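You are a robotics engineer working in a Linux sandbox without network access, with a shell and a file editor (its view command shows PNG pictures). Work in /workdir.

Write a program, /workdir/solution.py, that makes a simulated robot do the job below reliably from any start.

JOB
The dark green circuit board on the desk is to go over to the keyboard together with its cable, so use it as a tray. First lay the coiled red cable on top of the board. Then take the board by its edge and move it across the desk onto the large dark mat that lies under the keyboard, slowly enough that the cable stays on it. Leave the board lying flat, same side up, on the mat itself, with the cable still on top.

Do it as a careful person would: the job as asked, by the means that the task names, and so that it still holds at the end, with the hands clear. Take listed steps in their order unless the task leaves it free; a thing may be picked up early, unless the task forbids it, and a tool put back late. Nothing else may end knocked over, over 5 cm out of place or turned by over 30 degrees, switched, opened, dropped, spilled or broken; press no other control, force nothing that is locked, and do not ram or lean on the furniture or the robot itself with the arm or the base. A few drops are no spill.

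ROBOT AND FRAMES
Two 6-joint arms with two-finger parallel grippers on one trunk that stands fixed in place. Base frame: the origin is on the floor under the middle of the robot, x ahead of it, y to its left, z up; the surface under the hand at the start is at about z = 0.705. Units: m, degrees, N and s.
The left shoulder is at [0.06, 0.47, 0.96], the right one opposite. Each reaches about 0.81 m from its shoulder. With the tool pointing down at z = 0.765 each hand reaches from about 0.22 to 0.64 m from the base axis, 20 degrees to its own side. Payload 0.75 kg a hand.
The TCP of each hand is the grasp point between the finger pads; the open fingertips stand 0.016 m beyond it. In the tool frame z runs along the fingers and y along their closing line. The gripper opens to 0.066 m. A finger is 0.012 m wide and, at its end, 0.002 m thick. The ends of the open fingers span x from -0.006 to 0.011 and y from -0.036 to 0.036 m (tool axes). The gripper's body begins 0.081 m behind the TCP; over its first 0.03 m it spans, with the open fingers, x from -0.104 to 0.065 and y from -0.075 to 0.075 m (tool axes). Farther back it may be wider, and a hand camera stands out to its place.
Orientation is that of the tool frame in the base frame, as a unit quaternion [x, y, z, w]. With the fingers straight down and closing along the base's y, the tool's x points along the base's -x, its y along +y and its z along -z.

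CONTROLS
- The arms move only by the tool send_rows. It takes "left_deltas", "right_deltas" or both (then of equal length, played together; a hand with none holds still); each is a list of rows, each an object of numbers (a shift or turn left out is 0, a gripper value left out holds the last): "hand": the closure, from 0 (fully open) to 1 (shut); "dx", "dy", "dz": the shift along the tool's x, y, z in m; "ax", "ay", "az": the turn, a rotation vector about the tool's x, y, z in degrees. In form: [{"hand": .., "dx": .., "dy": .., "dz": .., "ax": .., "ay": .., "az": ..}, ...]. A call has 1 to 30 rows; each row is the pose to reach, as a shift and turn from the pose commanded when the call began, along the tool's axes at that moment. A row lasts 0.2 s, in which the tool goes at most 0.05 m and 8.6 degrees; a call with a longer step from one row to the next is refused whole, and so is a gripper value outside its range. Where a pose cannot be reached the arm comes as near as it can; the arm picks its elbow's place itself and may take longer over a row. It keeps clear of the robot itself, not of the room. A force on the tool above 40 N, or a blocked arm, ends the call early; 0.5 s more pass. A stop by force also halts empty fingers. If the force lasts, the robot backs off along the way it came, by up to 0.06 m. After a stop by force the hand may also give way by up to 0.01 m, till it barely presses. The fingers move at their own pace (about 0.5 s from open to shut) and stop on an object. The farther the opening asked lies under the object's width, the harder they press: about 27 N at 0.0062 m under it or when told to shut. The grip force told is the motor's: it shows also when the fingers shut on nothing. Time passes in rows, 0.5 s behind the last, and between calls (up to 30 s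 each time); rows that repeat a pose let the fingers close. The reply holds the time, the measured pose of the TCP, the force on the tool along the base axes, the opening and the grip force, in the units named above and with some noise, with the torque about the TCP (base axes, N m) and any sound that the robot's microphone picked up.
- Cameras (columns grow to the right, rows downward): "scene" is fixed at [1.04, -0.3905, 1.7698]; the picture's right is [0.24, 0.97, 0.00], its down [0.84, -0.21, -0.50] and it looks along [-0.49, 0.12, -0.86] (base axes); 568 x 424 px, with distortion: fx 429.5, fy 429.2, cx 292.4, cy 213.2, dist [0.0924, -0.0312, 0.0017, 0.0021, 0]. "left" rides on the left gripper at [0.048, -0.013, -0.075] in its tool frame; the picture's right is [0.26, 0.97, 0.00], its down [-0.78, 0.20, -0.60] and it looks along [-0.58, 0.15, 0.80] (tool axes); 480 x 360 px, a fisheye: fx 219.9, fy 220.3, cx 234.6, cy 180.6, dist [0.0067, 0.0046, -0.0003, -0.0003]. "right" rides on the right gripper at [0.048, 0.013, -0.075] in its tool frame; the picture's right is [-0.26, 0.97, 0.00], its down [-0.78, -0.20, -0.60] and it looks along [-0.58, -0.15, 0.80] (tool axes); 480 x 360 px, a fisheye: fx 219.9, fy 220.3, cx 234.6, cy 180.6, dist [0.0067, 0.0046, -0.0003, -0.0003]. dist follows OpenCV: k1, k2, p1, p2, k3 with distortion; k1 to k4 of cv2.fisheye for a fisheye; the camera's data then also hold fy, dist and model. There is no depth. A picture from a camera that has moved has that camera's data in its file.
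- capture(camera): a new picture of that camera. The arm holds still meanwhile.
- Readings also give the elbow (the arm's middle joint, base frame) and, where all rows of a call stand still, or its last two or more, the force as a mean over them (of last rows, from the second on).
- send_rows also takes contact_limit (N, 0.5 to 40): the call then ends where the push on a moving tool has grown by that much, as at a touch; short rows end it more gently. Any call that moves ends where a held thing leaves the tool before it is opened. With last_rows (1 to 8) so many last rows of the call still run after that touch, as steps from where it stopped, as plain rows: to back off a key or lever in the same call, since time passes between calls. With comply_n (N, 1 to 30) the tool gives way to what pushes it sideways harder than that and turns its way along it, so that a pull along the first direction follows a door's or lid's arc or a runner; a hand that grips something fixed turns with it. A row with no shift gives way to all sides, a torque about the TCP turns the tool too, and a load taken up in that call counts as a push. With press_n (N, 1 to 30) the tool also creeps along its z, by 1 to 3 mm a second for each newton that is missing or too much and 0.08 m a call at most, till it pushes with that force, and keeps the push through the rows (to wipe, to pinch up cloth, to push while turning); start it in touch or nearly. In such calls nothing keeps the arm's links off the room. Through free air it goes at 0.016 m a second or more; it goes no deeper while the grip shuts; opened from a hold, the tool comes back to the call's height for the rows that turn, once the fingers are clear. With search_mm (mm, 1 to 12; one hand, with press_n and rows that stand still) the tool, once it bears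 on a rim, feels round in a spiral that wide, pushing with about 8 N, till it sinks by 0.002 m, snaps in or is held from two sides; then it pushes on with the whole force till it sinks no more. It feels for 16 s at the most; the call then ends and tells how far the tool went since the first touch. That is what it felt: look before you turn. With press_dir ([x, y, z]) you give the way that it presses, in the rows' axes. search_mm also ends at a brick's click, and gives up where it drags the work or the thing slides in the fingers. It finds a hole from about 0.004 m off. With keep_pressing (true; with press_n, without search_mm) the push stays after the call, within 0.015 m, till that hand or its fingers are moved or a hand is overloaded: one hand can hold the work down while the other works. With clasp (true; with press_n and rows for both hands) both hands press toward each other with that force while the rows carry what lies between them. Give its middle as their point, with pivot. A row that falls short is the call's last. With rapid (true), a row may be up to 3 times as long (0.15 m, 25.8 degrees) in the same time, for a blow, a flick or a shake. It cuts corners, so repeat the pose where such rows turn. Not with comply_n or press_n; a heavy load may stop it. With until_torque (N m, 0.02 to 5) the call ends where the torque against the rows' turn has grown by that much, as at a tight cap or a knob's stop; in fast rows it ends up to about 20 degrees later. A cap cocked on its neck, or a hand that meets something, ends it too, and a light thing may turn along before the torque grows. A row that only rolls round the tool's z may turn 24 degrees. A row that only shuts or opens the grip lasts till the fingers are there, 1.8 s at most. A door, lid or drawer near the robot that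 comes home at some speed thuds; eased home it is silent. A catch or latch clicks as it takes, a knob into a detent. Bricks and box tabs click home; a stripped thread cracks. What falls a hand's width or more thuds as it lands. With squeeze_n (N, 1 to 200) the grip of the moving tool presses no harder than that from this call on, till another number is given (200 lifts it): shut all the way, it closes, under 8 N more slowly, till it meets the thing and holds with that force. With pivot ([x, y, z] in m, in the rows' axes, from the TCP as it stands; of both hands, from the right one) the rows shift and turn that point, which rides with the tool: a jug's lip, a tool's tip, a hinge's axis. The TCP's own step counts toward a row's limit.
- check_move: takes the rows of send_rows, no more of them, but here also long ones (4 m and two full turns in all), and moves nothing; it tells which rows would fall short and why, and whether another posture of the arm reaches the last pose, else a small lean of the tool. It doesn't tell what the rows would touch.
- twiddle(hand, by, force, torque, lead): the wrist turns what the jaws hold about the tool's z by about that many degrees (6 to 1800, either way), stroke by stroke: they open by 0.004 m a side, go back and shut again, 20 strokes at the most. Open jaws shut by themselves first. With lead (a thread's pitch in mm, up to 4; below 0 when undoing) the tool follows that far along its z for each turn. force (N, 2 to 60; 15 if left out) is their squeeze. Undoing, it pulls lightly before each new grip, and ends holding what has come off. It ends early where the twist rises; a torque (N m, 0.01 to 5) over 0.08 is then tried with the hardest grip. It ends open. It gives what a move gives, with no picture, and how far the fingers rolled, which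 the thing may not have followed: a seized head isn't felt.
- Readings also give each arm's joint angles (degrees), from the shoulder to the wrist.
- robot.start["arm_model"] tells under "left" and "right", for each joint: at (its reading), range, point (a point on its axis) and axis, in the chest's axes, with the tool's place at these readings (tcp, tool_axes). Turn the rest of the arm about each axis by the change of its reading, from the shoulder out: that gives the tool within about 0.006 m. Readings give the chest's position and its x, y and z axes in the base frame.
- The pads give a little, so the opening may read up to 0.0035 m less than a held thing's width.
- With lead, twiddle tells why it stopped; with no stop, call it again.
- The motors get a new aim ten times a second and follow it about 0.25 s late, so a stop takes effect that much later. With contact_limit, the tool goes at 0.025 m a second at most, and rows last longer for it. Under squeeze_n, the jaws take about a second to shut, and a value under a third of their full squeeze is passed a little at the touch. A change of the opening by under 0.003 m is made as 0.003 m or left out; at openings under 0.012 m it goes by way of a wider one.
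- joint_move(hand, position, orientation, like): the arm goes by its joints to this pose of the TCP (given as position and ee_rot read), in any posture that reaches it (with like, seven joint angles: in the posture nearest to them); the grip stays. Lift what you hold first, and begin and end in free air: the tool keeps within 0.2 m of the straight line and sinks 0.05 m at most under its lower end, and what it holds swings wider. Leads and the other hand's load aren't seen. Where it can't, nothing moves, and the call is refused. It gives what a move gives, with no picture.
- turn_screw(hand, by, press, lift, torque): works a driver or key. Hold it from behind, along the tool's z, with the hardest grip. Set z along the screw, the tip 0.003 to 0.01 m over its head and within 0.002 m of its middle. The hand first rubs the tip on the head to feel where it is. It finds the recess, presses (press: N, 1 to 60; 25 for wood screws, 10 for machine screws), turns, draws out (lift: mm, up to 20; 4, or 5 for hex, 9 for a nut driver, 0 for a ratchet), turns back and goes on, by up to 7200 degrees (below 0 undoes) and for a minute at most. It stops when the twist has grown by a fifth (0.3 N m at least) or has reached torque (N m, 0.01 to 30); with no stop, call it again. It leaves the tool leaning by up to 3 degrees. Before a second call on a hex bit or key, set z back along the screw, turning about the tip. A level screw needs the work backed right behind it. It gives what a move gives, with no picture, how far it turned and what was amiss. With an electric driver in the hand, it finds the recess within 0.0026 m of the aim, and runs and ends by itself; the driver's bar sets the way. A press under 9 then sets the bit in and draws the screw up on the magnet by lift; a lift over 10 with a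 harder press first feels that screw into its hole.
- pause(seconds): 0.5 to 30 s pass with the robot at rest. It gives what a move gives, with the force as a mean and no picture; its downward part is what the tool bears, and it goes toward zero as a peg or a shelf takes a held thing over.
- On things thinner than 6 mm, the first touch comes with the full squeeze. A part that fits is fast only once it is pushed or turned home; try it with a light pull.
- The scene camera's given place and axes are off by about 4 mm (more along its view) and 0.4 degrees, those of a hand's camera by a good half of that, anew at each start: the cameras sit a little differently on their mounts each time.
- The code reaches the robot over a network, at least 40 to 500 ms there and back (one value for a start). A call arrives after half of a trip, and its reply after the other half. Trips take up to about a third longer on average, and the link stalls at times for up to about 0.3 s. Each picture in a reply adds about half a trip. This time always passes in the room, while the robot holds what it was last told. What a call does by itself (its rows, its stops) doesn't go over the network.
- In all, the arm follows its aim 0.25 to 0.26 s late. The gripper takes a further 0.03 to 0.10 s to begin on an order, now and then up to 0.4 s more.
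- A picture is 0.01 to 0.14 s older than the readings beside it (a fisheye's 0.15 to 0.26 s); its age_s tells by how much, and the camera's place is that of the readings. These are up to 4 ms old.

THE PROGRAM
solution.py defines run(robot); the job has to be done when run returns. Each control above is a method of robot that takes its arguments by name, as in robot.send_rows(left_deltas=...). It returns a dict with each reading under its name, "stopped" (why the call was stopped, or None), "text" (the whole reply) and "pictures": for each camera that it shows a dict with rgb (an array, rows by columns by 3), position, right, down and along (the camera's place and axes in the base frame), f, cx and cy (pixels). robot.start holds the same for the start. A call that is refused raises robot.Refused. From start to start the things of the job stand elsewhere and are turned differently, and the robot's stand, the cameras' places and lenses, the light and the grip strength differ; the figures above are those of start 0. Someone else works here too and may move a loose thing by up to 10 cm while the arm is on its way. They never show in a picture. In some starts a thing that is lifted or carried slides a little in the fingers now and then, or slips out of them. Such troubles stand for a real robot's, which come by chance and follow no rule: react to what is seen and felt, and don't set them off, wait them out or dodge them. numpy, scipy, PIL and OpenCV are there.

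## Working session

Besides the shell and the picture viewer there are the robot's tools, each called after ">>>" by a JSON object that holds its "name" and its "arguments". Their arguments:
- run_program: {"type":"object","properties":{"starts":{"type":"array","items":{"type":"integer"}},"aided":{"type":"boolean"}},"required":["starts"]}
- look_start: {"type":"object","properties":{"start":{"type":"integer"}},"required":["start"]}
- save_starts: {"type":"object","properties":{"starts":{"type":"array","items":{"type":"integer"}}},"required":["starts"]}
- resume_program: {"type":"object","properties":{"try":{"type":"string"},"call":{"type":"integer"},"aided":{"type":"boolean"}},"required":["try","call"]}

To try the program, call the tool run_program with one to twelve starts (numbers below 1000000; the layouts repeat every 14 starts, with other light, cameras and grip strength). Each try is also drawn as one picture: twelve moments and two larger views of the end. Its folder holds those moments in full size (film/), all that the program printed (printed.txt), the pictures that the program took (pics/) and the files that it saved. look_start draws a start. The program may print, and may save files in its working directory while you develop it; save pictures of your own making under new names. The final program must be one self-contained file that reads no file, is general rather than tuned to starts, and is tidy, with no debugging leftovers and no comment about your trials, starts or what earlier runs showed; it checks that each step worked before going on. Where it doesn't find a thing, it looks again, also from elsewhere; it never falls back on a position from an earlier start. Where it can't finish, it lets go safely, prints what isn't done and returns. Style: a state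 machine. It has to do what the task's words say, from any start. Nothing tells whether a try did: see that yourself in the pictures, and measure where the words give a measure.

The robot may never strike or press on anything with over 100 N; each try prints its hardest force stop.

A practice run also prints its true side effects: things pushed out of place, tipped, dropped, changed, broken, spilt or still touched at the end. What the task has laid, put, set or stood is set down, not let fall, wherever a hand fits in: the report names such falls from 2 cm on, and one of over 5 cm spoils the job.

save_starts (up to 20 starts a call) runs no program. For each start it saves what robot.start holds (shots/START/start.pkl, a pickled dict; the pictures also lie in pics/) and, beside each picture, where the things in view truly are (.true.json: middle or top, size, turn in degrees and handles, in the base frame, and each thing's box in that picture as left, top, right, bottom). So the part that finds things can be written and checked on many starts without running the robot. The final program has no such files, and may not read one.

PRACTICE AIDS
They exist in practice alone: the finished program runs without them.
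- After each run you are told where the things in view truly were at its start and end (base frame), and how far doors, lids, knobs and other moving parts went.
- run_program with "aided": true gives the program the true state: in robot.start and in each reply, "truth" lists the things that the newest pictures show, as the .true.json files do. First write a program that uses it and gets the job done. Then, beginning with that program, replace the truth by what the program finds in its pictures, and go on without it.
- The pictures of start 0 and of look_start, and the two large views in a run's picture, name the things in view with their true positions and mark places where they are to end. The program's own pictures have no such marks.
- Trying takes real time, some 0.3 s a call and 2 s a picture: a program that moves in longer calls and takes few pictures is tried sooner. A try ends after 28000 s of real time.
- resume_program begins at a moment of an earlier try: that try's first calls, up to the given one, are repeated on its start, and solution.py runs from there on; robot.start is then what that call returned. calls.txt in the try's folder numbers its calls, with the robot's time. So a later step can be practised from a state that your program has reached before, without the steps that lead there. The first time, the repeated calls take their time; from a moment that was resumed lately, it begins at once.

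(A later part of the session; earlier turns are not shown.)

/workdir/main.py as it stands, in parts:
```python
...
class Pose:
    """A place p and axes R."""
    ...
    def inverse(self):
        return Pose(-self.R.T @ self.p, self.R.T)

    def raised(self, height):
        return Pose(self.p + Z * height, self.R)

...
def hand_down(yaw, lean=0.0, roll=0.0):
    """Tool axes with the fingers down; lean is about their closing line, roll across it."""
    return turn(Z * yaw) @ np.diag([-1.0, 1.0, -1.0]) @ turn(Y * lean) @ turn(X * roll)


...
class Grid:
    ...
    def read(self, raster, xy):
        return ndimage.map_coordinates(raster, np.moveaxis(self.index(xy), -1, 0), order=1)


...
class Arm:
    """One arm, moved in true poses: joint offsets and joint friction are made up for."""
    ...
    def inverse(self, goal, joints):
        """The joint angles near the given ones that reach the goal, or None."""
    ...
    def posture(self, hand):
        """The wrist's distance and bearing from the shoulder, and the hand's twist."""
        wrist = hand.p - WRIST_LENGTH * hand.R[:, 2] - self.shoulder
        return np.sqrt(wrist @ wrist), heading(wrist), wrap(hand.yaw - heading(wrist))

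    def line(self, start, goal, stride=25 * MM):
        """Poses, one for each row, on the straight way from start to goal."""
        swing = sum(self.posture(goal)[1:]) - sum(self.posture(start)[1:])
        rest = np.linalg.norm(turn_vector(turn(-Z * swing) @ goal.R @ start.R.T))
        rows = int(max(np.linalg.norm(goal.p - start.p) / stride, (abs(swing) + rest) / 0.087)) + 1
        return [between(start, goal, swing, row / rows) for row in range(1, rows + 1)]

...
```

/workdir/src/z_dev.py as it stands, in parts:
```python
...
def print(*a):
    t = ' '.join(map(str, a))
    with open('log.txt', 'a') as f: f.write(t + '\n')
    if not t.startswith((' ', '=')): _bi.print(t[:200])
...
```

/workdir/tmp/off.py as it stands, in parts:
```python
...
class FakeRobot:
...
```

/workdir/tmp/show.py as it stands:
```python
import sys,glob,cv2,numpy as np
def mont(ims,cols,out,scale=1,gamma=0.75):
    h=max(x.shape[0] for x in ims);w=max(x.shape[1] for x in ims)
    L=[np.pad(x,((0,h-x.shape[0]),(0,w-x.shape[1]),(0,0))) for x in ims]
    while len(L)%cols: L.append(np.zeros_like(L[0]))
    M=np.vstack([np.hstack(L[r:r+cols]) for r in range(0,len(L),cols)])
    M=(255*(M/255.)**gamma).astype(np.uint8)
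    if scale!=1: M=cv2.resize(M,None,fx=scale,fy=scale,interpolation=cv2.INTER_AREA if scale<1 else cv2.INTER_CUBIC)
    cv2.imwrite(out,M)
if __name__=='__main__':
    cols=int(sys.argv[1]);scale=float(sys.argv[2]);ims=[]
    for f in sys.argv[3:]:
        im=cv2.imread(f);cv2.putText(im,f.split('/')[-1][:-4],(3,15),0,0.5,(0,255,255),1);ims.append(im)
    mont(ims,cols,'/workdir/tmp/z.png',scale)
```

```bash
cd /workdir && cat > tmp/p2.py <<'E'
exec(open('/workdir/tmp/off.py').read())
rb=FakeRobot(5);a=Arm(rb,'left');print(np.degrees(a.limits).T)
h=Pose((.3706,.1904,.7569),hand_down(np.radians(-55),np.radians(-40)))
j=a.true_joints
for p in a.line(a.hand,h): j=a.inverse(p,j)
for dz in (0.13,0,-.03): print(np.degrees(a.inverse(h.raised(dz),j)),a.posture(h.raised(dz)))
E
python3 tmp/p2.py
```

```text
[[-175. -104.    2. -175. -105. -175.]
 [ 175.   70.  178.  175.  126.  175.]]
[ 36.34   4.7  130.82  63.33  13.29 -77.26] (np.float64(0.304661906886639), np.float64(-0.6347324901388786), np.float64(-0.3251985984580026))
[  36.36   28.88  132.26  147.96   22.77 -164.55] (np.float64(0.2981016042654186), np.float64(-0.6347324901388786), np.float64(-0.3251985984580026))
[  36.36   35.13  130.85  153.1    26.98 -170.21] (np.float64(0.30455218460583816), np.float64(-0.6347324901388786), np.float64(-0.3251985984580026))
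```

```bash
cd /workdir && cp tmp/z_dev_base.py src/z_dev.py && sh build.sh && wc -l src/*.py && cat build.sh && cat src/d_arm.py
```

```text
  172 src/a_geometry.py
  295 src/b_vision.py
   92 src/c_map.py
  270 src/d_arm.py
  216 src/e_plan.py
  392 src/f_job.py
   72 src/z_dev.py
 1509 total
cd /workdir; cat src/[a-f]_*.py > main.py
if [ "$1" = final ]; then cp main.py solution.py; else cat main.py src/z_dev.py > solution.py; fi
python3 -c "import solution"
# ---------------------------------------------------------------- the arms

class Setback(Exception):
    """A step did not work out."""


class Arm:
    """One arm, moved in true poses: joint offsets and joint friction are made up for."""

    JOINTS = [0, 1, 3, 4, 5, 6]
    SAG = np.radians([0, -0.42, 0, 0, 0, 0])
    FRICTION = np.radians([0.15, 0.92, 0.33, 0.1, 0.22, 0.25])
    DEAD_BAND = np.radians(0.06)

    def __init__(self, robot, name):
        self.robot, self.name = robot, name
        model = robot.start["arm_model"][name]
        chest = Pose(robot.start["chest position"], np.transpose(robot.start["chest axes"]))
        self.zero = np.radians(model["at"])[self.JOINTS]
        self.limits = np.radians(model["range"])[self.JOINTS]
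        self.pivots = chest.at(model["point"])[self.JOINTS]
        self.axes = (model["axis"] @ chest.R.T)[self.JOINTS]
        self.axes /= np.linalg.norm(self.axes, axis=1, keepdims=True)
        tool_axes = Rotation.from_matrix(np.transpose(model["tool_axes"])).as_matrix()
        self.tool = chest * Pose(model["tcp"], tool_axes)
        self.shoulder = self.pivots[1]
        self.mount = self.tool.inverse() * camera_pose(robot.start["pictures"][name])
        self.errors = np.zeros(12)
        self.lead = np.array([self.SAG - self.FRICTION, self.SAG + self.FRICTION])
        self.parked = self.aim_lost = False
        self.take_readings(robot.start)
        self.aim, self.command = self.read_pose, self.joints

    def forward(self, joints, with_jacobian=False):
        R, shift = np.eye(3), np.zeros(3)
        axes, pivots = np.empty((2, 6, 3))
        for k, angle in enumerate(joints - self.zero):
            axes[k], pivots[k] = R @ self.axes[k], R @ self.pivots[k] + shift
            R = R @ turn(self.axes[k] * angle)
            shift = pivots[k] - R @ self.pivots[k]
        hand = Pose(shift, R) * self.tool
        if with_jacobian:
            return hand, np.vstack([np.cross(axes, hand.p - pivots).T, axes.T])
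        return hand

    def inverse(self, goal, joints):
        """The joint angles near the given ones that reach the goal, or None."""
        for _ in range(15):
            hand, jacobian = self.forward(joints, with_jacobian=True)
            error = np.r_[goal.p - hand.p, turn_vector(goal.R @ hand.R.T)]
            if abs(error).max() < 2e-5:
                return joints
            step = np.linalg.solve(jacobian.T @ jacobian + 1e-7 * np.eye(6), jacobian.T @ error)
            joints = joints + step / max(1.0, abs(step).max() / 0.3)
        return None

    def joints_at(self, read_pose):
        joints = self.inverse(read_pose, self.joints)
        return self.joints if joints is None else joints

    def take_readings(self, reply):
        self.read_pose = Pose(reply[self.name + "_position"],
                              Rotation.from_quat(reply[self.name + "_ee_rot"]).as_matrix())
        self.joints = np.radians(reply[self.name + "_joint angles"])[self.JOINTS]
        self.joints = self.joints_at(self.read_pose)
        self.gap = reply[self.name + "_finger_gap"]

    @property
    def true_joints(self):
        return self.joints + self.errors[:6]

    @property
    def hand(self):
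        return self.forward(self.true_joints)

    def camera(self, joints, errors):
        return self.forward(joints + errors[:6]).nudged(errors[6:]) * self.mount

    def view(self, picture):
        """The picture as a View, and the joint readings at which it was taken."""
        read_hand = camera_pose(picture) * self.mount.inverse()
        joints = self.joints_at(read_hand)
        view = View(picture, self.camera(joints, self.errors))
        view.hide_fingers(self.forward(joints + self.errors[:6]), self.gap)
        return view, joints

    def look(self):
        return self.view(self.robot.capture(camera=self.name)["pictures"][self.name])

    def posture(self, hand):
        """The wrist's distance and bearing from the shoulder, and the hand's twist."""
        wrist = hand.p - WRIST_LENGTH * hand.R[:, 2] - self.shoulder
        return np.sqrt(wrist @ wrist), heading(wrist), wrap(hand.yaw - heading(wrist))

    def line(self, start, goal, stride=25 * MM):
        """Poses, one for each row, on the straight way from start to goal."""
        swing = sum(self.posture(goal)[1:]) - sum(self.posture(start)[1:])
        rest = np.linalg.norm(turn_vector(turn(-Z * swing) @ goal.R @ start.R.T))
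        rows = int(max(np.linalg.norm(goal.p - start.p) / stride, (abs(swing) + rest) / 0.087)) + 1
        return [between(start, goal, swing, row / rows) for row in range(1, rows + 1)]

    def solve(self, poses, joints):
        """The joint angles along the poses, or None if the arm can't follow them."""
        path = []
        for pose in poses:
            before, joints = joints, self.inverse(pose, joints)
            if (joints is None or abs(joints - before).max() > 0.45
                    or (joints < self.limits[:, 0] + 0.1).any()
                    or (joints > self.limits[:, 1] - 0.1).any()):
                return None
            path.append(joints)
        return path

    def can_follow(self, poses):
        return self.solve(self.line(self.hand, poses[0]) + poses[1:], self.true_joints) is not None

    def send(self, aims, gap=None):
        rows = []
        for aim in aims:
            step = self.aim.step_to(aim)
            row = dict(zip(("dx", "dy", "dz", "ax", "ay", "az"),
                           map(float, np.r_[step[:3], np.degrees(step[3:])])))
            if gap is not None:
                row["hand"] = float(np.clip(1 - gap / FULL_GAP, 0, 1))
            rows.append(row)
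        reply = self.robot.send_rows(**{self.name + "_deltas": rows})
        self.take_readings(reply)
        self.aim = aims[-1]
        if reply["stopped"]:
            self.aim, self.command, self.aim_lost = self.read_pose, self.joints, True
            raise Setback(f"the {self.name} arm was stopped: {reply['stopped']}")

    def follow(self, poses, gap=None, free=True):
        """Pass through the poses; in free air, learn how far each joint trails its command."""
        path = self.solve(poses, self.true_joints)
        if path is None:
            raise Setback(f"the {self.name} arm can't reach that far")
        self.parked = False
        reached, command, rising = self.joints, self.command, np.full(6, -1)
        commands = []
        for wanted in path - self.errors[:6]:
            moving = abs(wanted - reached) > self.DEAD_BAND
            rising = np.where(moving, wanted > reached, rising)
            before, command = command, np.where(moving, wanted + self.lead[rising, range(6)], command)
            reached = np.where(moving, wanted, reached)
            shift, turned = np.linalg.norm(
                self.forward(before).step_to(self.forward(command)).reshape(2, 3), axis=1)
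            rows = int(max(shift / ROW_SHIFT, turned / ROW_TURN)) + 1
            commands += list(np.linspace(before, command, rows + 1)[1:])
        commands += [command] * 2
        for part in np.array_split(commands, -(-len(commands) // 30)):
            self.send([self.forward(joints) for joints in part], gap)
            self.command = part[-1]
        if free:
            self.learn(reached - self.joints, rising)

    def learn(self, lag, rising):
        """Put the joints' lag down to friction or, after a stop, to a wrong idea of the aim."""
        if self.aim_lost:
            self.command = self.command - lag
            self.aim, self.aim_lost = self.forward(self.command), False
            return
        for k in np.flatnonzero(rising >= 0):
            usual = self.SAG[k] + self.FRICTION[k] * (2 * rising[k] - 1)
            lead = self.lead[rising[k], k] + 0.6 * lag[k]
            self.lead[rising[k], k] = np.clip(lead, usual - 0.018, usual + 0.018)

    def move(self, goal, gap=None, stride=25 * MM, free=True):
        self.follow(self.line(self.hand, goal, stride), gap, free)

    def miss(self, goal):
        """How far the fingertips are from where the goal has them."""
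        return self.hand.at(TIP) - goal.at(TIP)

    def hover(self, goal, gap):
        """Come to rest right over the place of a grip."""
        for _ in range(4):
            self.move(goal, gap, stride=8 * MM)
            if np.linalg.norm(self.miss(goal)[:2]) < 3 * MM:
                return

    def descend(self, goal):
        """Lower the fingers all the way to the goal, unless they land on something."""
        for _ in range(3):
            self.move(goal, stride=6 * MM)
            if not 1.2 * MM < self.miss(goal)[2] < 7 * MM:
                return

    def set_gap(self, gap):
        self.send([self.aim] * 3, gap)

    def rise(self, height):
        """Straight up to at least that height."""
        hand = self.hand
        if hand.p[2] < height - 0.01:
            self.move(hand.raised(height - hand.p[2]), stride=15 * MM)

    def looking_at(self, point, distance, twist=0.0, tilt=0.0):
        """A pose within easy reach that points the hand at a place on the desk."""
        bearing = heading(point - self.shoulder)
        for tilt in np.arange(tilt, 0.9, 0.05):
            R = turn(Z * bearing) @ turn(-Y * tilt) @ hand_down(twist)
            hand = Pose(point - distance * R[:, 2], R)
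            hand = hand.raised(max(0.0, TRAVEL_HEIGHT - hand.p[2]))
            if self.posture(hand)[0] < EASY_REACH + 0.015:
                break
        return hand


class Estimator:
    """A Kalman filter over the arms' errors, the desk's height and the board's pose."""

    ARM_SPREAD = np.r_[np.radians([1, 1, 1.2, 3, 3, 3]), [2 * MM] * 3, np.radians([0.25] * 3)]
    SIGHTING_SPREAD = np.r_[[0.5 * MM] * 3, np.radians([0.15] * 3)]
    DESK, BOARD = 24, slice(25, 31)

    def __init__(self, arms):
        self.slots = {arm: slice(12 * k, 12 * k + 12) for k, arm in enumerate(arms)}
        self.mean = np.r_[np.zeros(24), DESK_HEIGHT, np.zeros(6)]
        self.covariance = np.diag(np.r_[self.ARM_SPREAD, self.ARM_SPREAD, 3 * MM, np.ones(6)] ** 2)
        self.board_known = False

    @property
    def desk(self):
        return self.mean[self.DESK]

    def board(self, state):
        x, y, lift, roll, pitch, yaw = state[self.BOARD]
        return Pose((x, y, state[self.DESK] + lift), turn(Z * yaw) @ turn((roll, pitch, 0)))

    def forget_board(self):
        self.board_known = False

    def sight(self, arm, joints, seen, information, on_wood):
        """Take in a sighting of the board; gives its pose, or None if it doesn't lie flat."""
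        in_camera = arm.camera(joints, arm.errors).inverse() * seen
        noise = np.linalg.inv(information + np.eye(6)) + np.diag(self.SIGHTING_SPREAD ** 2)

        def misfit(state):
            camera = arm.camera(joints, state[self.slots[arm]])
            return in_camera.step_to(camera.inverse() * self.board(state))

        if not (self.board_known and self.correct(self.mean, self.covariance, misfit, noise)):
            lift, tilt = (0.0, 0.001) if on_wood else (MAT_THICKNESS / 2, 0.01)
            mean, covariance = self.mean.copy(), self.covariance.copy()
            mean[self.BOARD] = (*seen.p[:2], lift, 0, 0, seen.yaw)
            covariance[self.BOARD] = covariance[:, self.BOARD] = 0
            covariance[self.BOARD, self.BOARD] = np.diag([0.3, 0.3, lift + 1e-4, tilt, tilt, 1]) ** 2
            self.board_known = self.correct(mean, covariance, misfit, noise)
        return self.board(self.mean) if self.board_known else None

    def correct(self, prior, covariance, misfit, noise):
        state = prior
        for _ in range(3):
            error = misfit(state)
            slopes = np.transpose([misfit(state + step) - error
                                   for step in 1e-6 * np.eye(len(state))]) / 1e-6
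            surprise = error + slopes @ (prior - state)
            weight = np.linalg.inv(slopes @ covariance @ slopes.T + noise)
            gain = covariance @ slopes.T @ weight
            state = prior - gain @ surprise
        if surprise @ weight @ surprise > 35:
            return False
        covariance = covariance - gain @ slopes @ covariance
        self.mean, self.covariance = state, (covariance + covariance.T) / 2
        for arm, slot in self.slots.items():
            arm.errors = state[slot]
        return True
```

```bash
cd /workdir && cat src/e_plan.py
```

```text
# ---------------------------------------------------------------- planning

CABLE_GAP = 28 * MM
BRACKET_GAP = 14 * MM
CARRY_HEIGHT = 13 * MM
CABLE_HOVER = 30 * MM
LEANS = np.radians([0, -10, 10, -20, 20, -30])

# Places for the cable in the board's frame: clear of the bracket and of the tall parts.
CABLE_SEATS = [(cost + 3 * abs(skew) / 20, Pose.level(0, y * MM, 5 * MM, np.radians(yaw + skew)))
               for cost, y, yaw in ((0.0, 10, -90), (1.5, -28, 90)) for skew in (0, -20, 20)]


def pinch(point, depth, gap, yaw, lean, roll=0.0):
    """The hand with its lowest fingertip at the point's height and its jaws round the point."""
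    R = hand_down(yaw, lean, roll)
    dip = TIP_HALF_WIDTH * abs(np.sin(lean)) + gap / 2 * abs(np.sin(roll))
    middle = point + Z * (dip - depth * R[2, 2])
    return Pose(middle - R @ (TIP - Z * depth), R)


def cable_grips():
    """(cost, hand in the cable's frame): across the coil's wall, away from strap and leads."""
    angles, leans = np.radians(range(65, 201, 15)), np.r_[LEANS, np.radians(-40)]
    for angle, flip, lean in itertools.product(angles, (0, np.pi), leans):
        point = np.array([COIL_RADIUS * np.cos(angle), COIL_RADIUS * np.sin(angle), 2 * MM])
        cost = ((angle - 1.4) / 1.5) ** 2 + (lean / 0.2) ** 2
        yield cost, pinch(point, 3 * MM, CABLE_GAP, angle - np.pi / 2 + flip, lean)


def bracket_grips(rolls=(0,), offsets=(0,)):
    """(cost, hand in the board's frame): across the bracket along the board's edge."""
    for flip, lean, roll, offset in itertools.product((0, np.pi), LEANS, np.radians(rolls), offsets):
        cost = (lean / 0.25) ** 2 + (roll / 0.2) ** 2 + (offset / 0.03) ** 2
        point = np.array([offset, BRACKET_Y, 3.5 * MM])
        yield cost, pinch(point, 6 * MM, BRACKET_GAP, flip, lean, roll)


def lies_on(cable, board):
    """Whether the cable lies well within the board and leaves the bracket free."""
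    cable = board.inverse() * cable
    plugs = cable.at(X * PLUG_REACH)
    return (abs(cable.p[0]) < 30 * MM and -50 * MM < cable.p[1] < 30 * MM
            and abs(plugs[0]) < BOARD_HALF[0] and -BOARD_HALF[1] - 0.01 < plugs[1] < 68 * MM)


class Planner:
    """Chooses the arm, the grip and the way for each of the two things."""

    def __init__(self, arms, desk_map):
        self.arms, self.map = arms, desk_map
        self.tried = []

    def strain(self, arm, hand):
        """How awkward a pose is for the arm; infinite where it is ruled out."""
        reach, _, twist = arm.posture(hand)
        if reach > FULL_REACH or abs(twist) > 2.8:
            return np.inf
        room = self.map.headroom(hand)
        if room < -5 * MM:
            return np.inf
        return ((max(0, reach - EASY_REACH) / 0.02) ** 2 + (twist / 2) ** 2
                + (max(0, 0.03 - room) / 0.012) ** 2)

    def staleness(self, hand):
        """A cost for being like grips that were tried here before and got nowhere."""
        steps = np.reshape([hand.step_to(other) for other in self.tried], (-1, 6))
        return 2 * np.exp(-((steps / np.repeat([0.03, 0.7], 3)) ** 2).sum(axis=1)).sum()

    def holds(self, arm, thing, grips):
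        """(cost, grip) for those of the grips that the arm can take on the thing."""
        rated = [(cost + self.strain(arm, thing * grip) + self.staleness(thing * grip), grip)
                 for cost, grip in grips]
        return [hold for hold in rated if hold[0] < np.inf]

    def passable(self, arm, hands):
        above = hands[0].raised(TRAVEL_HEIGHT - hands[0].p[2])
        return (all(self.strain(arm, hand) < np.inf for hand in hands)
                and arm.can_follow([above] + arm.line(above, hands[0]) + hands[1:]))

    def places(self, desk, step, area, turn_step=15):
        for xy in Grid(area, step).places().reshape(-1, 2):
            for yaw in np.radians(range(0, 360, turn_step)):
                yield Pose.level(*xy, desk, yaw)

    def cable_stops(self, board, desk):
        """(cost, pose) of free places on the desk where the left arm takes the cable with ease."""
        front, rated = self.map.corner[0], []
        for cable in self.places(desk + MM, 0.04, (front + 0.05, front + 0.17, -0.04, 0.32), 30):
            ends = cable.at([(0, 0, 0), X * (PLUG_REACH - COIL_RADIUS)])
            from_board = (abs(board.inverse().at(ends)[:, :2]) - BOARD_HALF).max(axis=1).min()
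            from_keyboard = self.map.grid.read(self.map.keyboard_distance, ends[:, :2]).min()
            distance = np.linalg.norm((cable.p - self.arms[0].shoulder)[:2])
            if min(from_board, from_keyboard, ends[:, 0].min() - front + 0.02) > 0.065:
                rated.append(((max(0, distance - 0.45) / 0.04) ** 2, cable))
        return rated

    def cable_hop(self, cable, board, places):
        options = []
        for arm in self.arms:
            for cost, grip in self.holds(arm, cable, cable_grips()):
                outer_finger = (cable * grip).at(TIP) * 1.8 - cable.p * 0.8
                spare = (abs(board.inverse().at(outer_finger)[:2]) - BOARD_HALF).max()
                cost += 3 * (abs(spare) < 0.015) + 2 * arm.parked
                for place_cost, place in places:
                    strain = self.strain(arm, place * grip)
                    options.append((cost + place_cost + strain, arm, grip, place))
        for cost, arm, grip, place in sorted(options, key=lambda option: option[0])[:60]:
            start, end = ((pose * grip).raised(CABLE_HOVER) for pose in (cable, place))
            if cost < np.inf and self.passable(arm, [start] + arm.line(start, end)):
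                return arm, grip, board.inverse() * place
        return None

    def cable_way(self, cable, board, desk):
        """(arm, grip, place in the board's frame): a seat on it, or else a stop on the way."""
        way = (self.cable_hop(cable, board, [(cost, board * seat) for cost, seat in CABLE_SEATS])
               or self.cable_hop(cable, board, self.cable_stops(board, desk)))
        if way is None:
            raise Setback("no arm reaches the cable")
        return way

    def mat_places(self, desk):
        """(cost, pose) of the best places on the free mat."""
        front, side = self.map.corner
        room = np.minimum(self.map.mat_depth, self.map.keyboard_distance)
        rated = []
        for board in self.places(desk + MAT_THICKNESS, 0.01, (front, front + 0.4, side - 0.35, side)):
            if room[tuple(self.map.grid.index(board.p[:2]).astype(int).clip(
                    0, np.subtract(room.shape, 1)))] > BOARD_HALF[0] + 0.01:
                margin = min(self.map.grid.read(room, outline(board)).min(),
                             self.map.front_margin(board))
                if margin > 0.012:
                    rated.append(((max(0, 0.03 - margin) / 0.006) ** 2, board))
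        return sorted(rated, key=lambda place: place[0])[:400]

    def relay_places(self, desk, taker):
        """(cost, pose) of places on the way from which the other arm can take the board on."""
        front = self.map.corner[0]
        grips, rated = list(bracket_grips()), []
        for board in self.places(desk + MAT_THICKNESS / 2, 0.025,
                                 (front + 0.08, front + 0.18, -0.1, 0.175)):
            if self.map.front_margin(board) > 0.015 and self.map.keyboard_margin(board) > 0.02:
                holds = self.holds(taker, board, grips)
                if holds:
                    cost = min(cost for cost, _ in holds) + (not self.map.off_mat(board))
                    rated.append((cost, board))
        return sorted(rated, key=lambda place: place[0])[:400]

    @staticmethod
    def swing(arm, start, end):
        return sum(arm.posture(end)[1:]) - sum(arm.posture(start)[1:])

    @staticmethod
    def route(start, end, swing, turning):
        """Slow steps of the board; it turns only over the given share of the way."""
        knots = [(0, 0), (turning[0], 0), (turning[1], 1), (1, 1)]
        length, route = np.linalg.norm(end.p - start.p), [start]
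        for before, after in zip(knots, knots[1:]):
            shift, turned = np.subtract(after, before)
            rows = int(np.ceil((shift * length + turned * abs(swing) * BRACKET_Y) / (10 * MM)))
            rows = max(rows, int(np.ceil(turned * abs(swing) / 0.07)))
            for along, round_ in np.linspace(before, after, rows + 1)[1:]:
                route.append(Pose.level(*(start.p + along * (end.p - start.p)),
                                        start.yaw + round_ * swing))
        return route

    def carry_way(self, arm, board, places):
        """(cost, arm, grip, route) of the best way for this arm to one of the places."""
        options = []
        for hold_cost, grip in self.holds(arm, board, bracket_grips()):
            for place_cost, place in places:
                cost = hold_cost + place_cost + self.strain(arm, place * grip)
                if cost < np.inf:
                    swing = self.swing(arm, board * grip, place * grip)
                    options.append((cost + (swing / 2.5) ** 2, grip, place, swing))
        least_room = min(self.map.keyboard_margin(board), 0.01)
        for cost, grip, place, swing in sorted(options, key=lambda option: option[0])[:300:3]:
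            for turning in ((0.2, 0.75), (0.0, 0.6), (0.45, 0.85), (0.0, 1.0)):
                route = self.route(board, place, swing, turning)
                if (min(map(self.map.keyboard_margin, route)) >= least_room - MM
                        and self.passable(arm, [step * grip for step in route])):
                    return cost, arm, grip, route
        return None

    def slide_way(self, arm, board):
        """A way to draw a far board nearer, with a slanted grip that doesn't lift it."""
        toward = np.array([self.map.corner[0] + 0.15, np.clip(board.p[1], 0.15, 0.3), board.p[2]])
        shift = toward - board.p
        place = Pose(board.p + shift * min(1.0, 0.14 / np.linalg.norm(shift)), board.R)
        route = self.route(board, place, 0.0, (0.0, 1.0))
        grips = bracket_grips(rolls=range(-35, 36, 5), offsets=np.array([-45, -22, 0, 22, 45]) * MM)
        over_board = [(cost, grip) for cost, grip in grips if grip.R[1, 2] > -0.01]
        for cost, grip in sorted(self.holds(arm, board, over_board), key=lambda hold: hold[0])[:40]:
            if self.passable(arm, [step * grip for step in route]):
                return cost, arm, grip, route
        return None

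    def board_way(self, board, desk):
        """(arm, grip, route, lift) for the board's next leg toward the mat."""
        left, right = self.arms
        places = self.mat_places(desk)
        if not places:
            raise Setback("no free place is seen on the mat")
        ways = [way for way in (self.carry_way(arm, board, places) for arm in self.arms) if way]
        if not any(arm is right or cost < 6 for cost, arm, _, _ in ways):
            relay = self.carry_way(left, board, self.relay_places(desk, right))
            if relay:
                ways.append((relay[0] + 4, *relay[1:]))
        if ways:
            return (*min(ways, key=lambda way: way[0])[1:], CARRY_HEIGHT)
        way = self.slide_way(left, board)
        if way is None:
            raise Setback("no arm reaches the board's bracket")
        return (*way[1:], 0.0)
```

```bash
cd /workdir && cat src/f_job.py && cat src/z_dev.py
```

```text
# ---------------------------------------------------------------- the job

class Job:
    """The state machine: each state is a method that returns the next one."""

    MAX_SETBACKS = 12
    MAX_INSPECTIONS = 20

    def __init__(self, robot):
        self.robot = robot
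        self.left, self.right = self.arms = Arm(robot, "left"), Arm(robot, "right")
        self.estimator = Estimator(self.arms)
        self.map = DeskMap()
        self.planner = Planner(self.arms, self.map)
        self.arm = self.left
        self.calibrated = set()
        self.board = self.cable = None
        self.grip = self.seat = self.route = self.lift = self.slip_limit = self.face = None
        self.holding = None
        self.mapped = self.lies_flat = self.cable_laid = self.board_delivered = False
        self.inspections = 0
        self.glances = [(0.0, 0.0), (0.9, 0.35), (-0.9, 0.2), (0.0, 0.5)]

    def run(self):
        state, setbacks = self.survey, 0
        while state:
            try:
                state = state()
            except (Setback, self.robot.Refused) as trouble:
                print(f"{state.__name__}: {trouble}")
                setbacks += 1
                if setbacks > self.MAX_SETBACKS + 3:
                    break
                state = self.recover if setbacks < self.MAX_SETBACKS else self.finish
        if not self.cable_laid:
            print("Not done: the cable was not seen lying on the board.")
        if not self.board_delivered:
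            print("Not done: the board was not seen lying flat on the mat.")
        if self.cable_laid and self.board_delivered:
            print("Done: the board lies on the mat with the cable on top.")

    # ---- moving about

    def travel(self, goal, gap=None):
        """Go to the goal by way of the height at which nothing is in the way."""
        arm = self.arm
        arm.rise(TRAVEL_HEIGHT)
        above = goal.raised(max(0.0, TRAVEL_HEIGHT - goal.p[2]))
        arm.follow(arm.line(arm.hand, above) + arm.line(above, goal), gap)

    def park(self, arm):
        if not arm.parked:
            arm.rise(TRAVEL_HEIGHT)
            place = (0.34, 0.36 * np.sign(arm.shoulder[1]), 0.98)
            arm.move(Pose(place, hand_down(0)), gap=FULL_GAP)
            arm.parked = True

    def use(self, arm):
        """Make this the working arm, with the other out of its way."""
        self.park(self.left if arm is self.right else self.right)
        self.arm = arm

    def nearest_arm(self, point):
        distance = {arm: np.linalg.norm(point - arm.shoulder) for arm in self.arms}
        distance[self.arm] -= 0.15
        return min(self.arms, key=distance.get)

    # ---- looking

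    def scene(self):
        picture = self.robot.capture(camera="scene")["pictures"]["scene"]
        return View(picture, camera_pose(picture))

    def sight_board(self, view, joints, search=True):
        """Find the board in a hand's picture and calibrate on it; tells if it was there."""
        desk = self.estimator.desk
        fit = self.board and fit_board(view, self.board)
        if not fit and self.estimator.board_known:
            fit = fit_board(view, self.board, exact=True)
        if not fit and search:
            guesses = (guess for _, guess in board_candidates(view, desk))
            fit = next(filter(None, (fit_board(view, guess) for guess in guesses)), None)
        if not fit:
            return False
        on_wood = self.map.corner is None or self.map.off_mat(fit[0])
        board = self.estimator.sight(self.arm, joints, *fit, on_wood)
        self.lies_flat = board is not None
        self.board = board or fit[0]
        return True

    def keep_face(self, view):
        """Keep the face of the board just sighted; gives the view as now calibrated."""
        view = self.arm.view(view.picture)[0]
        self.face = BoardFace(view, self.board)
        return view

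    def track_board(self, view):
        """Tells from close by whether the board still lies where it did."""
        seen = self.face.track(view, self.board)
        if seen:
            self.board = Pose.level(*seen.p[:2], self.board.p[2], seen.yaw)
        return bool(seen)

    def board_leads(self):
        """Places at which to look for the board, the most likely first."""
        if self.board:
            yield self.board.p
        for _, guess in board_candidates(self.scene(), self.estimator.desk, count=2):
            yield guess.p
        yield from self.search_pattern()

    def search_pattern(self):
        for y, x in itertools.product((0.3, 0.1, -0.12), (0.38, 0.55)):
            yield np.array([x, y, self.estimator.desk])

    def look_at(self, point, twist=0.0, tilt=0.0, distance=0.17):
        point = np.clip(point, (0.3, -0.3, 0), (0.7, 0.5, 1))
        self.travel(self.arm.looking_at(point, distance, twist, tilt), gap=FULL_GAP)
        return self.arm.look()

    def locate_board(self):
        """Look at the board from above, from another side where that fails; gives the view."""
        for point in self.board_leads():
            self.use(self.nearest_arm(point))
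            for _ in range(3):
                twist, tilt = self.glances[0]
                twist -= heading(point - self.arm.shoulder) / 2
                view, joints = self.look_at(point, twist, tilt)
                if not self.sight_board(view, joints):
                    self.glances.append(self.glances.pop(0))
                elif np.linalg.norm(self.board.p[:2] - point[:2]) < 0.04:
                    return self.keep_face(view)
                else:
                    point = self.board.p
        raise Setback("the board is not found")

    def calibrate(self):
        """See the board with the wrist in several postures."""
        seen = 0
        for twist, tilt in ((-1, 0), (1, 0.3), (0, 0.5), (1, 0), (-1, 0.4), (0.5, 0.6)):
            seen += self.sight_board(*self.look_at(self.board.p, twist, tilt))
            if seen == 3:
                break
        if seen < 2:
            raise Setback("the board is not seen well enough to calibrate on it")
        self.calibrated.add(self.arm)
        self.mapped = False

    def map_desk(self):
        """Map the mat and the keyboard with the working hand, or else with the other one."""
        for arm in (self.arm, self.left if self.arm is self.right else self.right):
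            self.use(arm)
            side = 0.0 if self.map.corner is None else self.map.corner[1]
            views = []
            for x in (0.33, 0.45, 0.57):
                point = np.array([x, side - 0.11, self.estimator.desk])
                views.append(self.look_at(point, -heading(point - arm.shoulder), distance=0.23)[0])
            self.mapped = self.map.update(views, self.estimator.desk, self.board)
            if self.mapped:
                return
        raise Setback("the mat and the keyboard are not found")

    def sight_cable(self, view, area=WORK_AREA):
        """The cable's pose in this picture, on the desk or on the board, or None."""
        found = find_cable(view, self.estimator.desk, area)
        if found and (abs(self.board.inverse().at(found[1].p)[:2]) < BOARD_HALF).all():
            found = find_cable(view, self.board.p[2] + 4 * MM, square(found[1].p, 0.08))
        return found[1] if found and found[0] > 0.2 else None

    def cable_leads(self):
        if self.cable:
            yield self.cable.p
        found = find_cable(self.scene(), self.estimator.desk)
        if found:
            yield found[1].p
        yield from self.search_pattern()

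    def locate_cable(self):
        for point in self.cable_leads():
            self.use(self.nearest_arm(point))
            for _ in range(2):
                cable = self.sight_cable(self.look_at(point, -heading(point - self.arm.shoulder))[0])
                if not cable:
                    break
                if np.linalg.norm(cable.p[:2] - point[:2]) < 0.03:
                    return cable
                point = cable.p
        raise Setback("the cable is not found")

    def watch_cable(self, allowed):
        """Make sure from close by that the cable still lies where it did."""
        seen = self.sight_cable(self.arm.look()[0], square(self.cable.p, 0.08))
        if not seen or np.linalg.norm(seen.p[:2] - self.cable.p[:2]) > allowed:
            self.cable = seen or self.cable
            raise Setback("the cable is no longer where it was")
        self.cable = Pose(seen.p, self.cable.R)

    def watch_board(self):
        view = self.arm.look()[0]
        if not self.track_board(view):
            raise Setback("the board is no longer where it was")
        self.keep_face(view)

    # ---- holding

    def cable_in_hand(self):
        return self.arm.gap > 2 * MM

    def board_in_hand(self):
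        """Measure from the hand's picture how the board sits in the fingers, if it is near them."""
        hand = self.arm.hand
        seen = self.face.track(self.arm.look()[0], hand * self.grip.inverse())
        if seen:
            self.grip, self.board = seen.inverse() * hand, seen
        return bool(seen)

    def check_hold(self):
        """A slanted grip may hide the board; it only slides it, and an inspection follows."""
        if not self.board_in_hand() and self.lift:
            raise Setback("the board has left the hand")
        x, y, z = self.grip.at(TIP)
        if abs(x) > BOARD_HALF[0] or abs(y - BRACKET_Y) > 7 * MM or z > self.slip_limit:
            raise Setback("the board is slipping from the fingers")

    def carry(self, steps, height, stride=10 * MM):
        """Take the held board through these poses, that high above them."""
        hands = [(step * self.grip).raised(height) for step in steps]
        self.arm.follow(self.arm.line(self.arm.hand, hands[0], stride) + hands[1:], free=height > 0)
        self.check_hold()

    def let_go(self):
        if self.holding == "board":
            board = self.arm.hand * self.grip.inverse()
            self.board = Pose.level(*board.p[:2], self.estimator.desk, board.yaw)
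            self.estimator.forget_board()
        self.arm.set_gap(CABLE_GAP if self.holding == "cable" else BRACKET_GAP)
        self.holding = None
        self.arm.move(self.arm.hand.raised(CABLE_HOVER), stride=8 * MM, free=False)

    def put_down(self):
        """Set down what is in the hand: the cable at its place, the board where it is."""
        arm = self.arm
        try:
            if self.holding == "cable" and self.cable_in_hand():
                goal = self.cable * self.grip
                arm.move(goal.raised(CABLE_HOVER), stride=15 * MM, free=False)
                arm.move(goal, stride=5 * MM, free=False)
            elif self.holding == "board" and arm.gap > 0.15 * MM:
                below = min(self.grip.at(TIP)[2], BRACKET_HEIGHT - 3 * MM)
                height = arm.hand.at(TIP)[2] - below - self.estimator.desk
                arm.move(arm.hand.raised(-max(0.0, height)), stride=3 * MM, free=False)
        finally:
            if self.holding:
                self.let_go()

    # ---- states

    def survey(self):
        """Get a first idea of where things are, calibrate and map the desk."""
        pictures = self.robot.start["pictures"]
        views = [View(pictures["scene"], camera_pose(pictures["scene"])),
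                 self.left.view(pictures["left"])[0]]
        candidates = [board_candidates(view, DESK_HEIGHT)[0] for view in views]
        self.board = max(candidates, key=lambda candidate: candidate[0])[1]
        found = [found for found in (find_cable(view, DESK_HEIGHT) for view in views) if found]
        self.cable = max(found, key=lambda found: found[0])[1] if found else None
        return self.inspect

    def inspect(self):
        """See how things stand and choose what is to be done next."""
        self.inspections += 1
        if self.inspections > self.MAX_INSPECTIONS:
            return self.finish
        self.cable_laid = self.board_delivered = False
        view = self.locate_board()
        cable = self.sight_cable(view, square(self.board.p, 0.13))
        self.cable = cable or self.cable
        self.cable_laid = bool(cable) and lies_on(cable, self.board)
        if self.arm not in self.calibrated:
            self.calibrate()
        if not self.mapped:
            self.map_desk()
        self.board_delivered = (self.lies_flat and self.map.mat_margin(self.board) > 5 * MM
                                and self.map.keyboard_margin(self.board) > 0)
        if not self.cable_laid:
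            return self.take_cable
        return self.finish if self.board_delivered else self.take_board

    def change_arm(self):
        self.calibrate()
        return self.inspect

    def take_cable(self):
        self.cable = self.locate_cable()
        way = self.planner.cable_way(self.cable, self.board, self.estimator.desk)
        arm, self.grip, self.seat = way
        self.use(arm)
        if arm not in self.calibrated:
            return self.change_arm
        self.planner.tried.append(self.cable * self.grip)
        self.travel((self.cable * self.grip).raised(0.06), gap=FULL_GAP)
        self.watch_cable(0.02)
        arm.hover((self.cable * self.grip).raised(CABLE_HOVER), CABLE_GAP)
        self.watch_cable(0.008)
        arm.descend(self.cable * self.grip)
        self.watch_cable(0.007)
        if np.linalg.norm(arm.miss(self.cable * self.grip)) > 7 * MM:
            raise Setback("the fingers did not get down round the coil")
        self.holding = "cable"
        self.grip = self.cable.inverse() * arm.hand
        arm.set_gap(0.0)
        arm.move(arm.hand.raised(CABLE_HOVER), stride=8 * MM)
        if not self.cable_in_hand():
            raise Setback("the cable is not in the hand")
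        return self.lay_cable if lies_on(self.seat, Pose()) else self.shift_cable

    def shift_cable(self):
        """Set the cable down at a stop from which it can be brought to the board."""
        self.cable = self.board * self.seat
        self.put_down()
        return self.inspect

    def lay_cable(self):
        arm = self.arm
        for _ in range(4):
            arm.move((self.board * self.seat * self.grip).raised(CABLE_HOVER - self.seat.p[2]),
                     stride=15 * MM)
            if not self.cable_in_hand():
                raise Setback("the cable has slipped out")
            view, joints = arm.look()
            if not (self.track_board(view) or self.sight_board(view, joints)):
                raise Setback("the board is not under the cable")
            goal = self.board * self.seat * self.grip
            if np.linalg.norm(arm.miss(goal)[:2]) < 8 * MM:
                arm.move(goal, stride=5 * MM, free=False)
                self.cable = self.board * self.seat
                self.let_go()
                return self.inspect
        raise Setback("the cable can't be brought over the board")

    def take_board(self):
        arm, self.grip, self.route, self.lift = self.planner.board_way(self.board, self.estimator.desk)
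        self.use(arm)
        if arm not in self.calibrated:
            return self.change_arm
        self.planner.tried.append(self.board * self.grip)
        self.travel((self.board * self.grip).raised(0.06), gap=FULL_GAP)
        view, joints = arm.look()
        seen = self.sight_board(view, joints, search=False) or self.track_board(view)
        if not seen or np.linalg.norm(self.board.p[:2] - self.route[0].p[:2]) > 0.02:
            raise Setback("the board is no longer where it was")
        self.keep_face(view)
        arm.hover((self.board * self.grip).raised(BRACKET_HEIGHT + 4 * MM), BRACKET_GAP)
        self.watch_board()
        arm.descend(self.board * self.grip)
        if self.lift:
            self.watch_board()
        miss = self.board.R.T @ arm.miss(self.board * self.grip)
        if abs(miss[0]) > 0.012 or abs(miss[1]) > 5 * MM or miss[2] > 4 * MM:
            raise Setback("the fingers did not get down round the bracket")
        self.holding = "board"
        self.grip = self.board.inverse() * arm.hand
        self.slip_limit = max(BRACKET_HEIGHT - 6 * MM, self.grip.at(TIP)[2] + 6 * MM)
        arm.set_gap(0.0)
        self.check_hold()
        return self.move_board

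    def move_board(self):
        self.estimator.forget_board()
        for _ in range(3 if self.lift else 0):
            self.carry(self.route[:1], self.lift, stride=3 * MM)
            if self.board.at(BOARD_RIM)[:, 2].min() > self.route[0].p[2] + self.lift / 2:
                break
        for leg in np.array_split(self.route[1:], len(self.route) // 12 + 1):
            self.carry(leg, self.lift)
        self.carry(self.route[-1:], -MM, stride=3 * MM)
        self.let_go()
        return self.inspect

    def recover(self):
        self.put_down()
        self.estimator.forget_board()
        return self.inspect

    def finish(self):
        self.put_down()
        self.park(self.arm)
        return None


def run(robot):
    Job(robot).run()


# ======== development only
import pickle as _pk, sys as _sys, traceback as _tb
import builtins as _bi
_L = []
def print(*a):
    t = ' '.join(map(str, a))
    with open('log.txt', 'a') as f: f.write(t + '\n')
    if not t.startswith((' ', '=')): _bi.print(t[:200])
np.set_printoptions(precision=1, suppress=True, linewidth=200)
class _Proxy:
    def __init__(s, robot):
        s._r = robot; s.start = robot.start; s.Refused = robot.Refused; s.truth = robot.start.get('truth'); s.n = 0; s.t = 0; s.log = []
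    def __getattr__(s, k):
        f = getattr(s._r, k)
        def g(**kw):
            r = f(**kw); s.n += 1
            if r.get('truth') is not None: s.truth = r['truth']
            if 'time' in r: s.t = r['time']
            if r.get('stopped'): print('   STOP', r['text'][:400])
            s.last = r
            return r
        return g
def _fmt(p): return '(%.1f %.1f %.1f yaw %.1f tilt %.1f)' % (*(p.p * 1000), np.degrees(p.yaw), np.degrees(p.tilt))
def _truth(px):
    if not px.truth: return ''
    return ' T:' + ' '.join('%s %.0f,%.0f,%.0f y%.0f t%.0f' % (t['name'][:1], *(1000 * np.array(t['centre'])), t['yaw'], t['tilt']) for t in px.truth if t['name'] in ('sound card', 'coiled cable'))
def _wrap(cls, name, after):
    f = getattr(cls, name)
    def g(self, *a, **k):
        r = f(self, *a, **k); after(self, r, *a, **k); return r
    g.__name__ = name
    setattr(cls, name, g)
def _state(name):
    f = getattr(Job, name)
    def g(self):
        print('== %s call %d t %.0f' % (name, self.robot.n, self.robot.t)); return f(self)
    g.__name__ = name
    setattr(Job, name, g)
for _n in ('survey', 'change_arm', 'inspect', 'take_cable', 'shift_cable', 'lay_cable', 'take_board', 'move_board', 'recover', 'finish'): _state(_n)
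def _fol(s, r, poses, gap=None, free=True):
    if poses[-1].p[2] < 0.8 or _V:
        h = s.hand
        print('  %3d %s to %s miss %s rot %s F %s gap %.1f' % (s.robot.n, s.name[0], _fmt(poses[-1]), s.miss(poses[-1]) * 1000, np.degrees(turn_vector(h.R @ poses[-1].R.T)), np.round(s.robot.last[s.name + '_ft_force']).astype(int), s.gap * 1000))
_V = False
_wrap(Arm, 'follow', _fol)
_wrap(Arm, 'set_gap', lambda s, r, gap: print('  %3d gap %.1f -> %.1f force %s hand %s' % (s.robot.n, gap * 1000, s.gap * 1000, s.robot.last[s.name + '_finger_force'], _fmt(s.hand))))
_wrap(Job, 'sight_board', lambda s, r, *a, **k: print('  %3d board' % s.robot.n, _L, r, s.lies_flat, s.board and _fmt(s.board), 'desk %.1f' % (s.estimator.desk * 1000), np.degrees(s.arm.errors[:6]), s.arm.errors[6:9] * 1000, _truth(s.robot)))
_wrap(Job, 'sight_cable', lambda s, r, *a, **k: print('  %3d cable' % s.robot.n, r and _fmt(r), r and ('rel ' + _fmt(s.board.inverse() * r))))
_wrap(Job, 'track_board', lambda s, r, v: print('  %3d watch' % s.robot.n, r, _L, _fmt(s.board)))
_wrap(Job, 'board_in_hand', lambda s, r: print('  %3d inhand' % s.robot.n, r, _L, 'tip', s.grip.at(TIP) * 1000, 'board', _fmt(s.board), _truth(s.robot)))
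def _map(s, r, views, desk, board):
    print('  map', r, s.corner is not None and s.corner * 1000)
    if s.mat_depth is not None:
        im = np.stack([np.nan_to_num(128 + 200 * s.warmth, nan=0)] * 3, -1).clip(0, 255)
        im[..., 1] += 70 * (s.mat_depth > 0); im[..., 2] += 90 * (s.keyboard_distance < 0) + s.pattern * 600
        _map.k = getattr(_map, 'k', 0) + 1
        cv2.imwrite('map%d.png' % _map.k, im.clip(0, 255).astype(np.uint8)[::-1, ::-1])
_wrap(DeskMap, 'update', _map)
_wrap(Planner, 'board_way', lambda s, r, board, desk: print('  way', r[0].name, 'grip', _fmt(r[1]), 'to', _fmt(r[2][-1]), 'rows', len(r[2]), 'lift', r[3], 'reach %.3f %.3f' % (r[0].posture(r[2][0] * r[1])[0], r[0].posture(r[2][-1] * r[1])[0]), 'margins %.0f %.0f' % (s.map.mat_margin(r[2][-1]) * 1000, s.map.keyboard_margin(r[2][-1]) * 1000), 'room %.0f' % (1000 * min(s.map.headroom(b * r[1]) for b in r[2]))))
_wrap(Planner, 'cable_way', lambda s, r, cable, board, desk: print('  cable way', r[0].name, 'grip', _fmt(r[1]), 'seat', _fmt(r[2]), 'reach %.3f %.3f' % (r[0].posture(cable * r[1])[0], r[0].posture(board * r[2] * r[1])[0])))
def run(robot):
    Job.MAX_SETBACKS = 9
    job = Job(_Proxy(robot))
    job.run()
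    if job.board and job.map.corner is not None:
        print('end board', _fmt(job.board), 'margins %.0f %.0f' % (job.map.mat_margin(job.board) * 1000, job.map.keyboard_margin(job.board) * 1000))
        print('  leads', np.degrees(job.left.lead), np.degrees(job.right.lead))
_fit = fit_pose
def fit_pose(view, guess, landmarks, pixels, tilt_spread):
    r = _fit(view, guess, landmarks, pixels, tilt_spread); _L[:] = [len(landmarks), float(round(r[1], 1))]; return r
```

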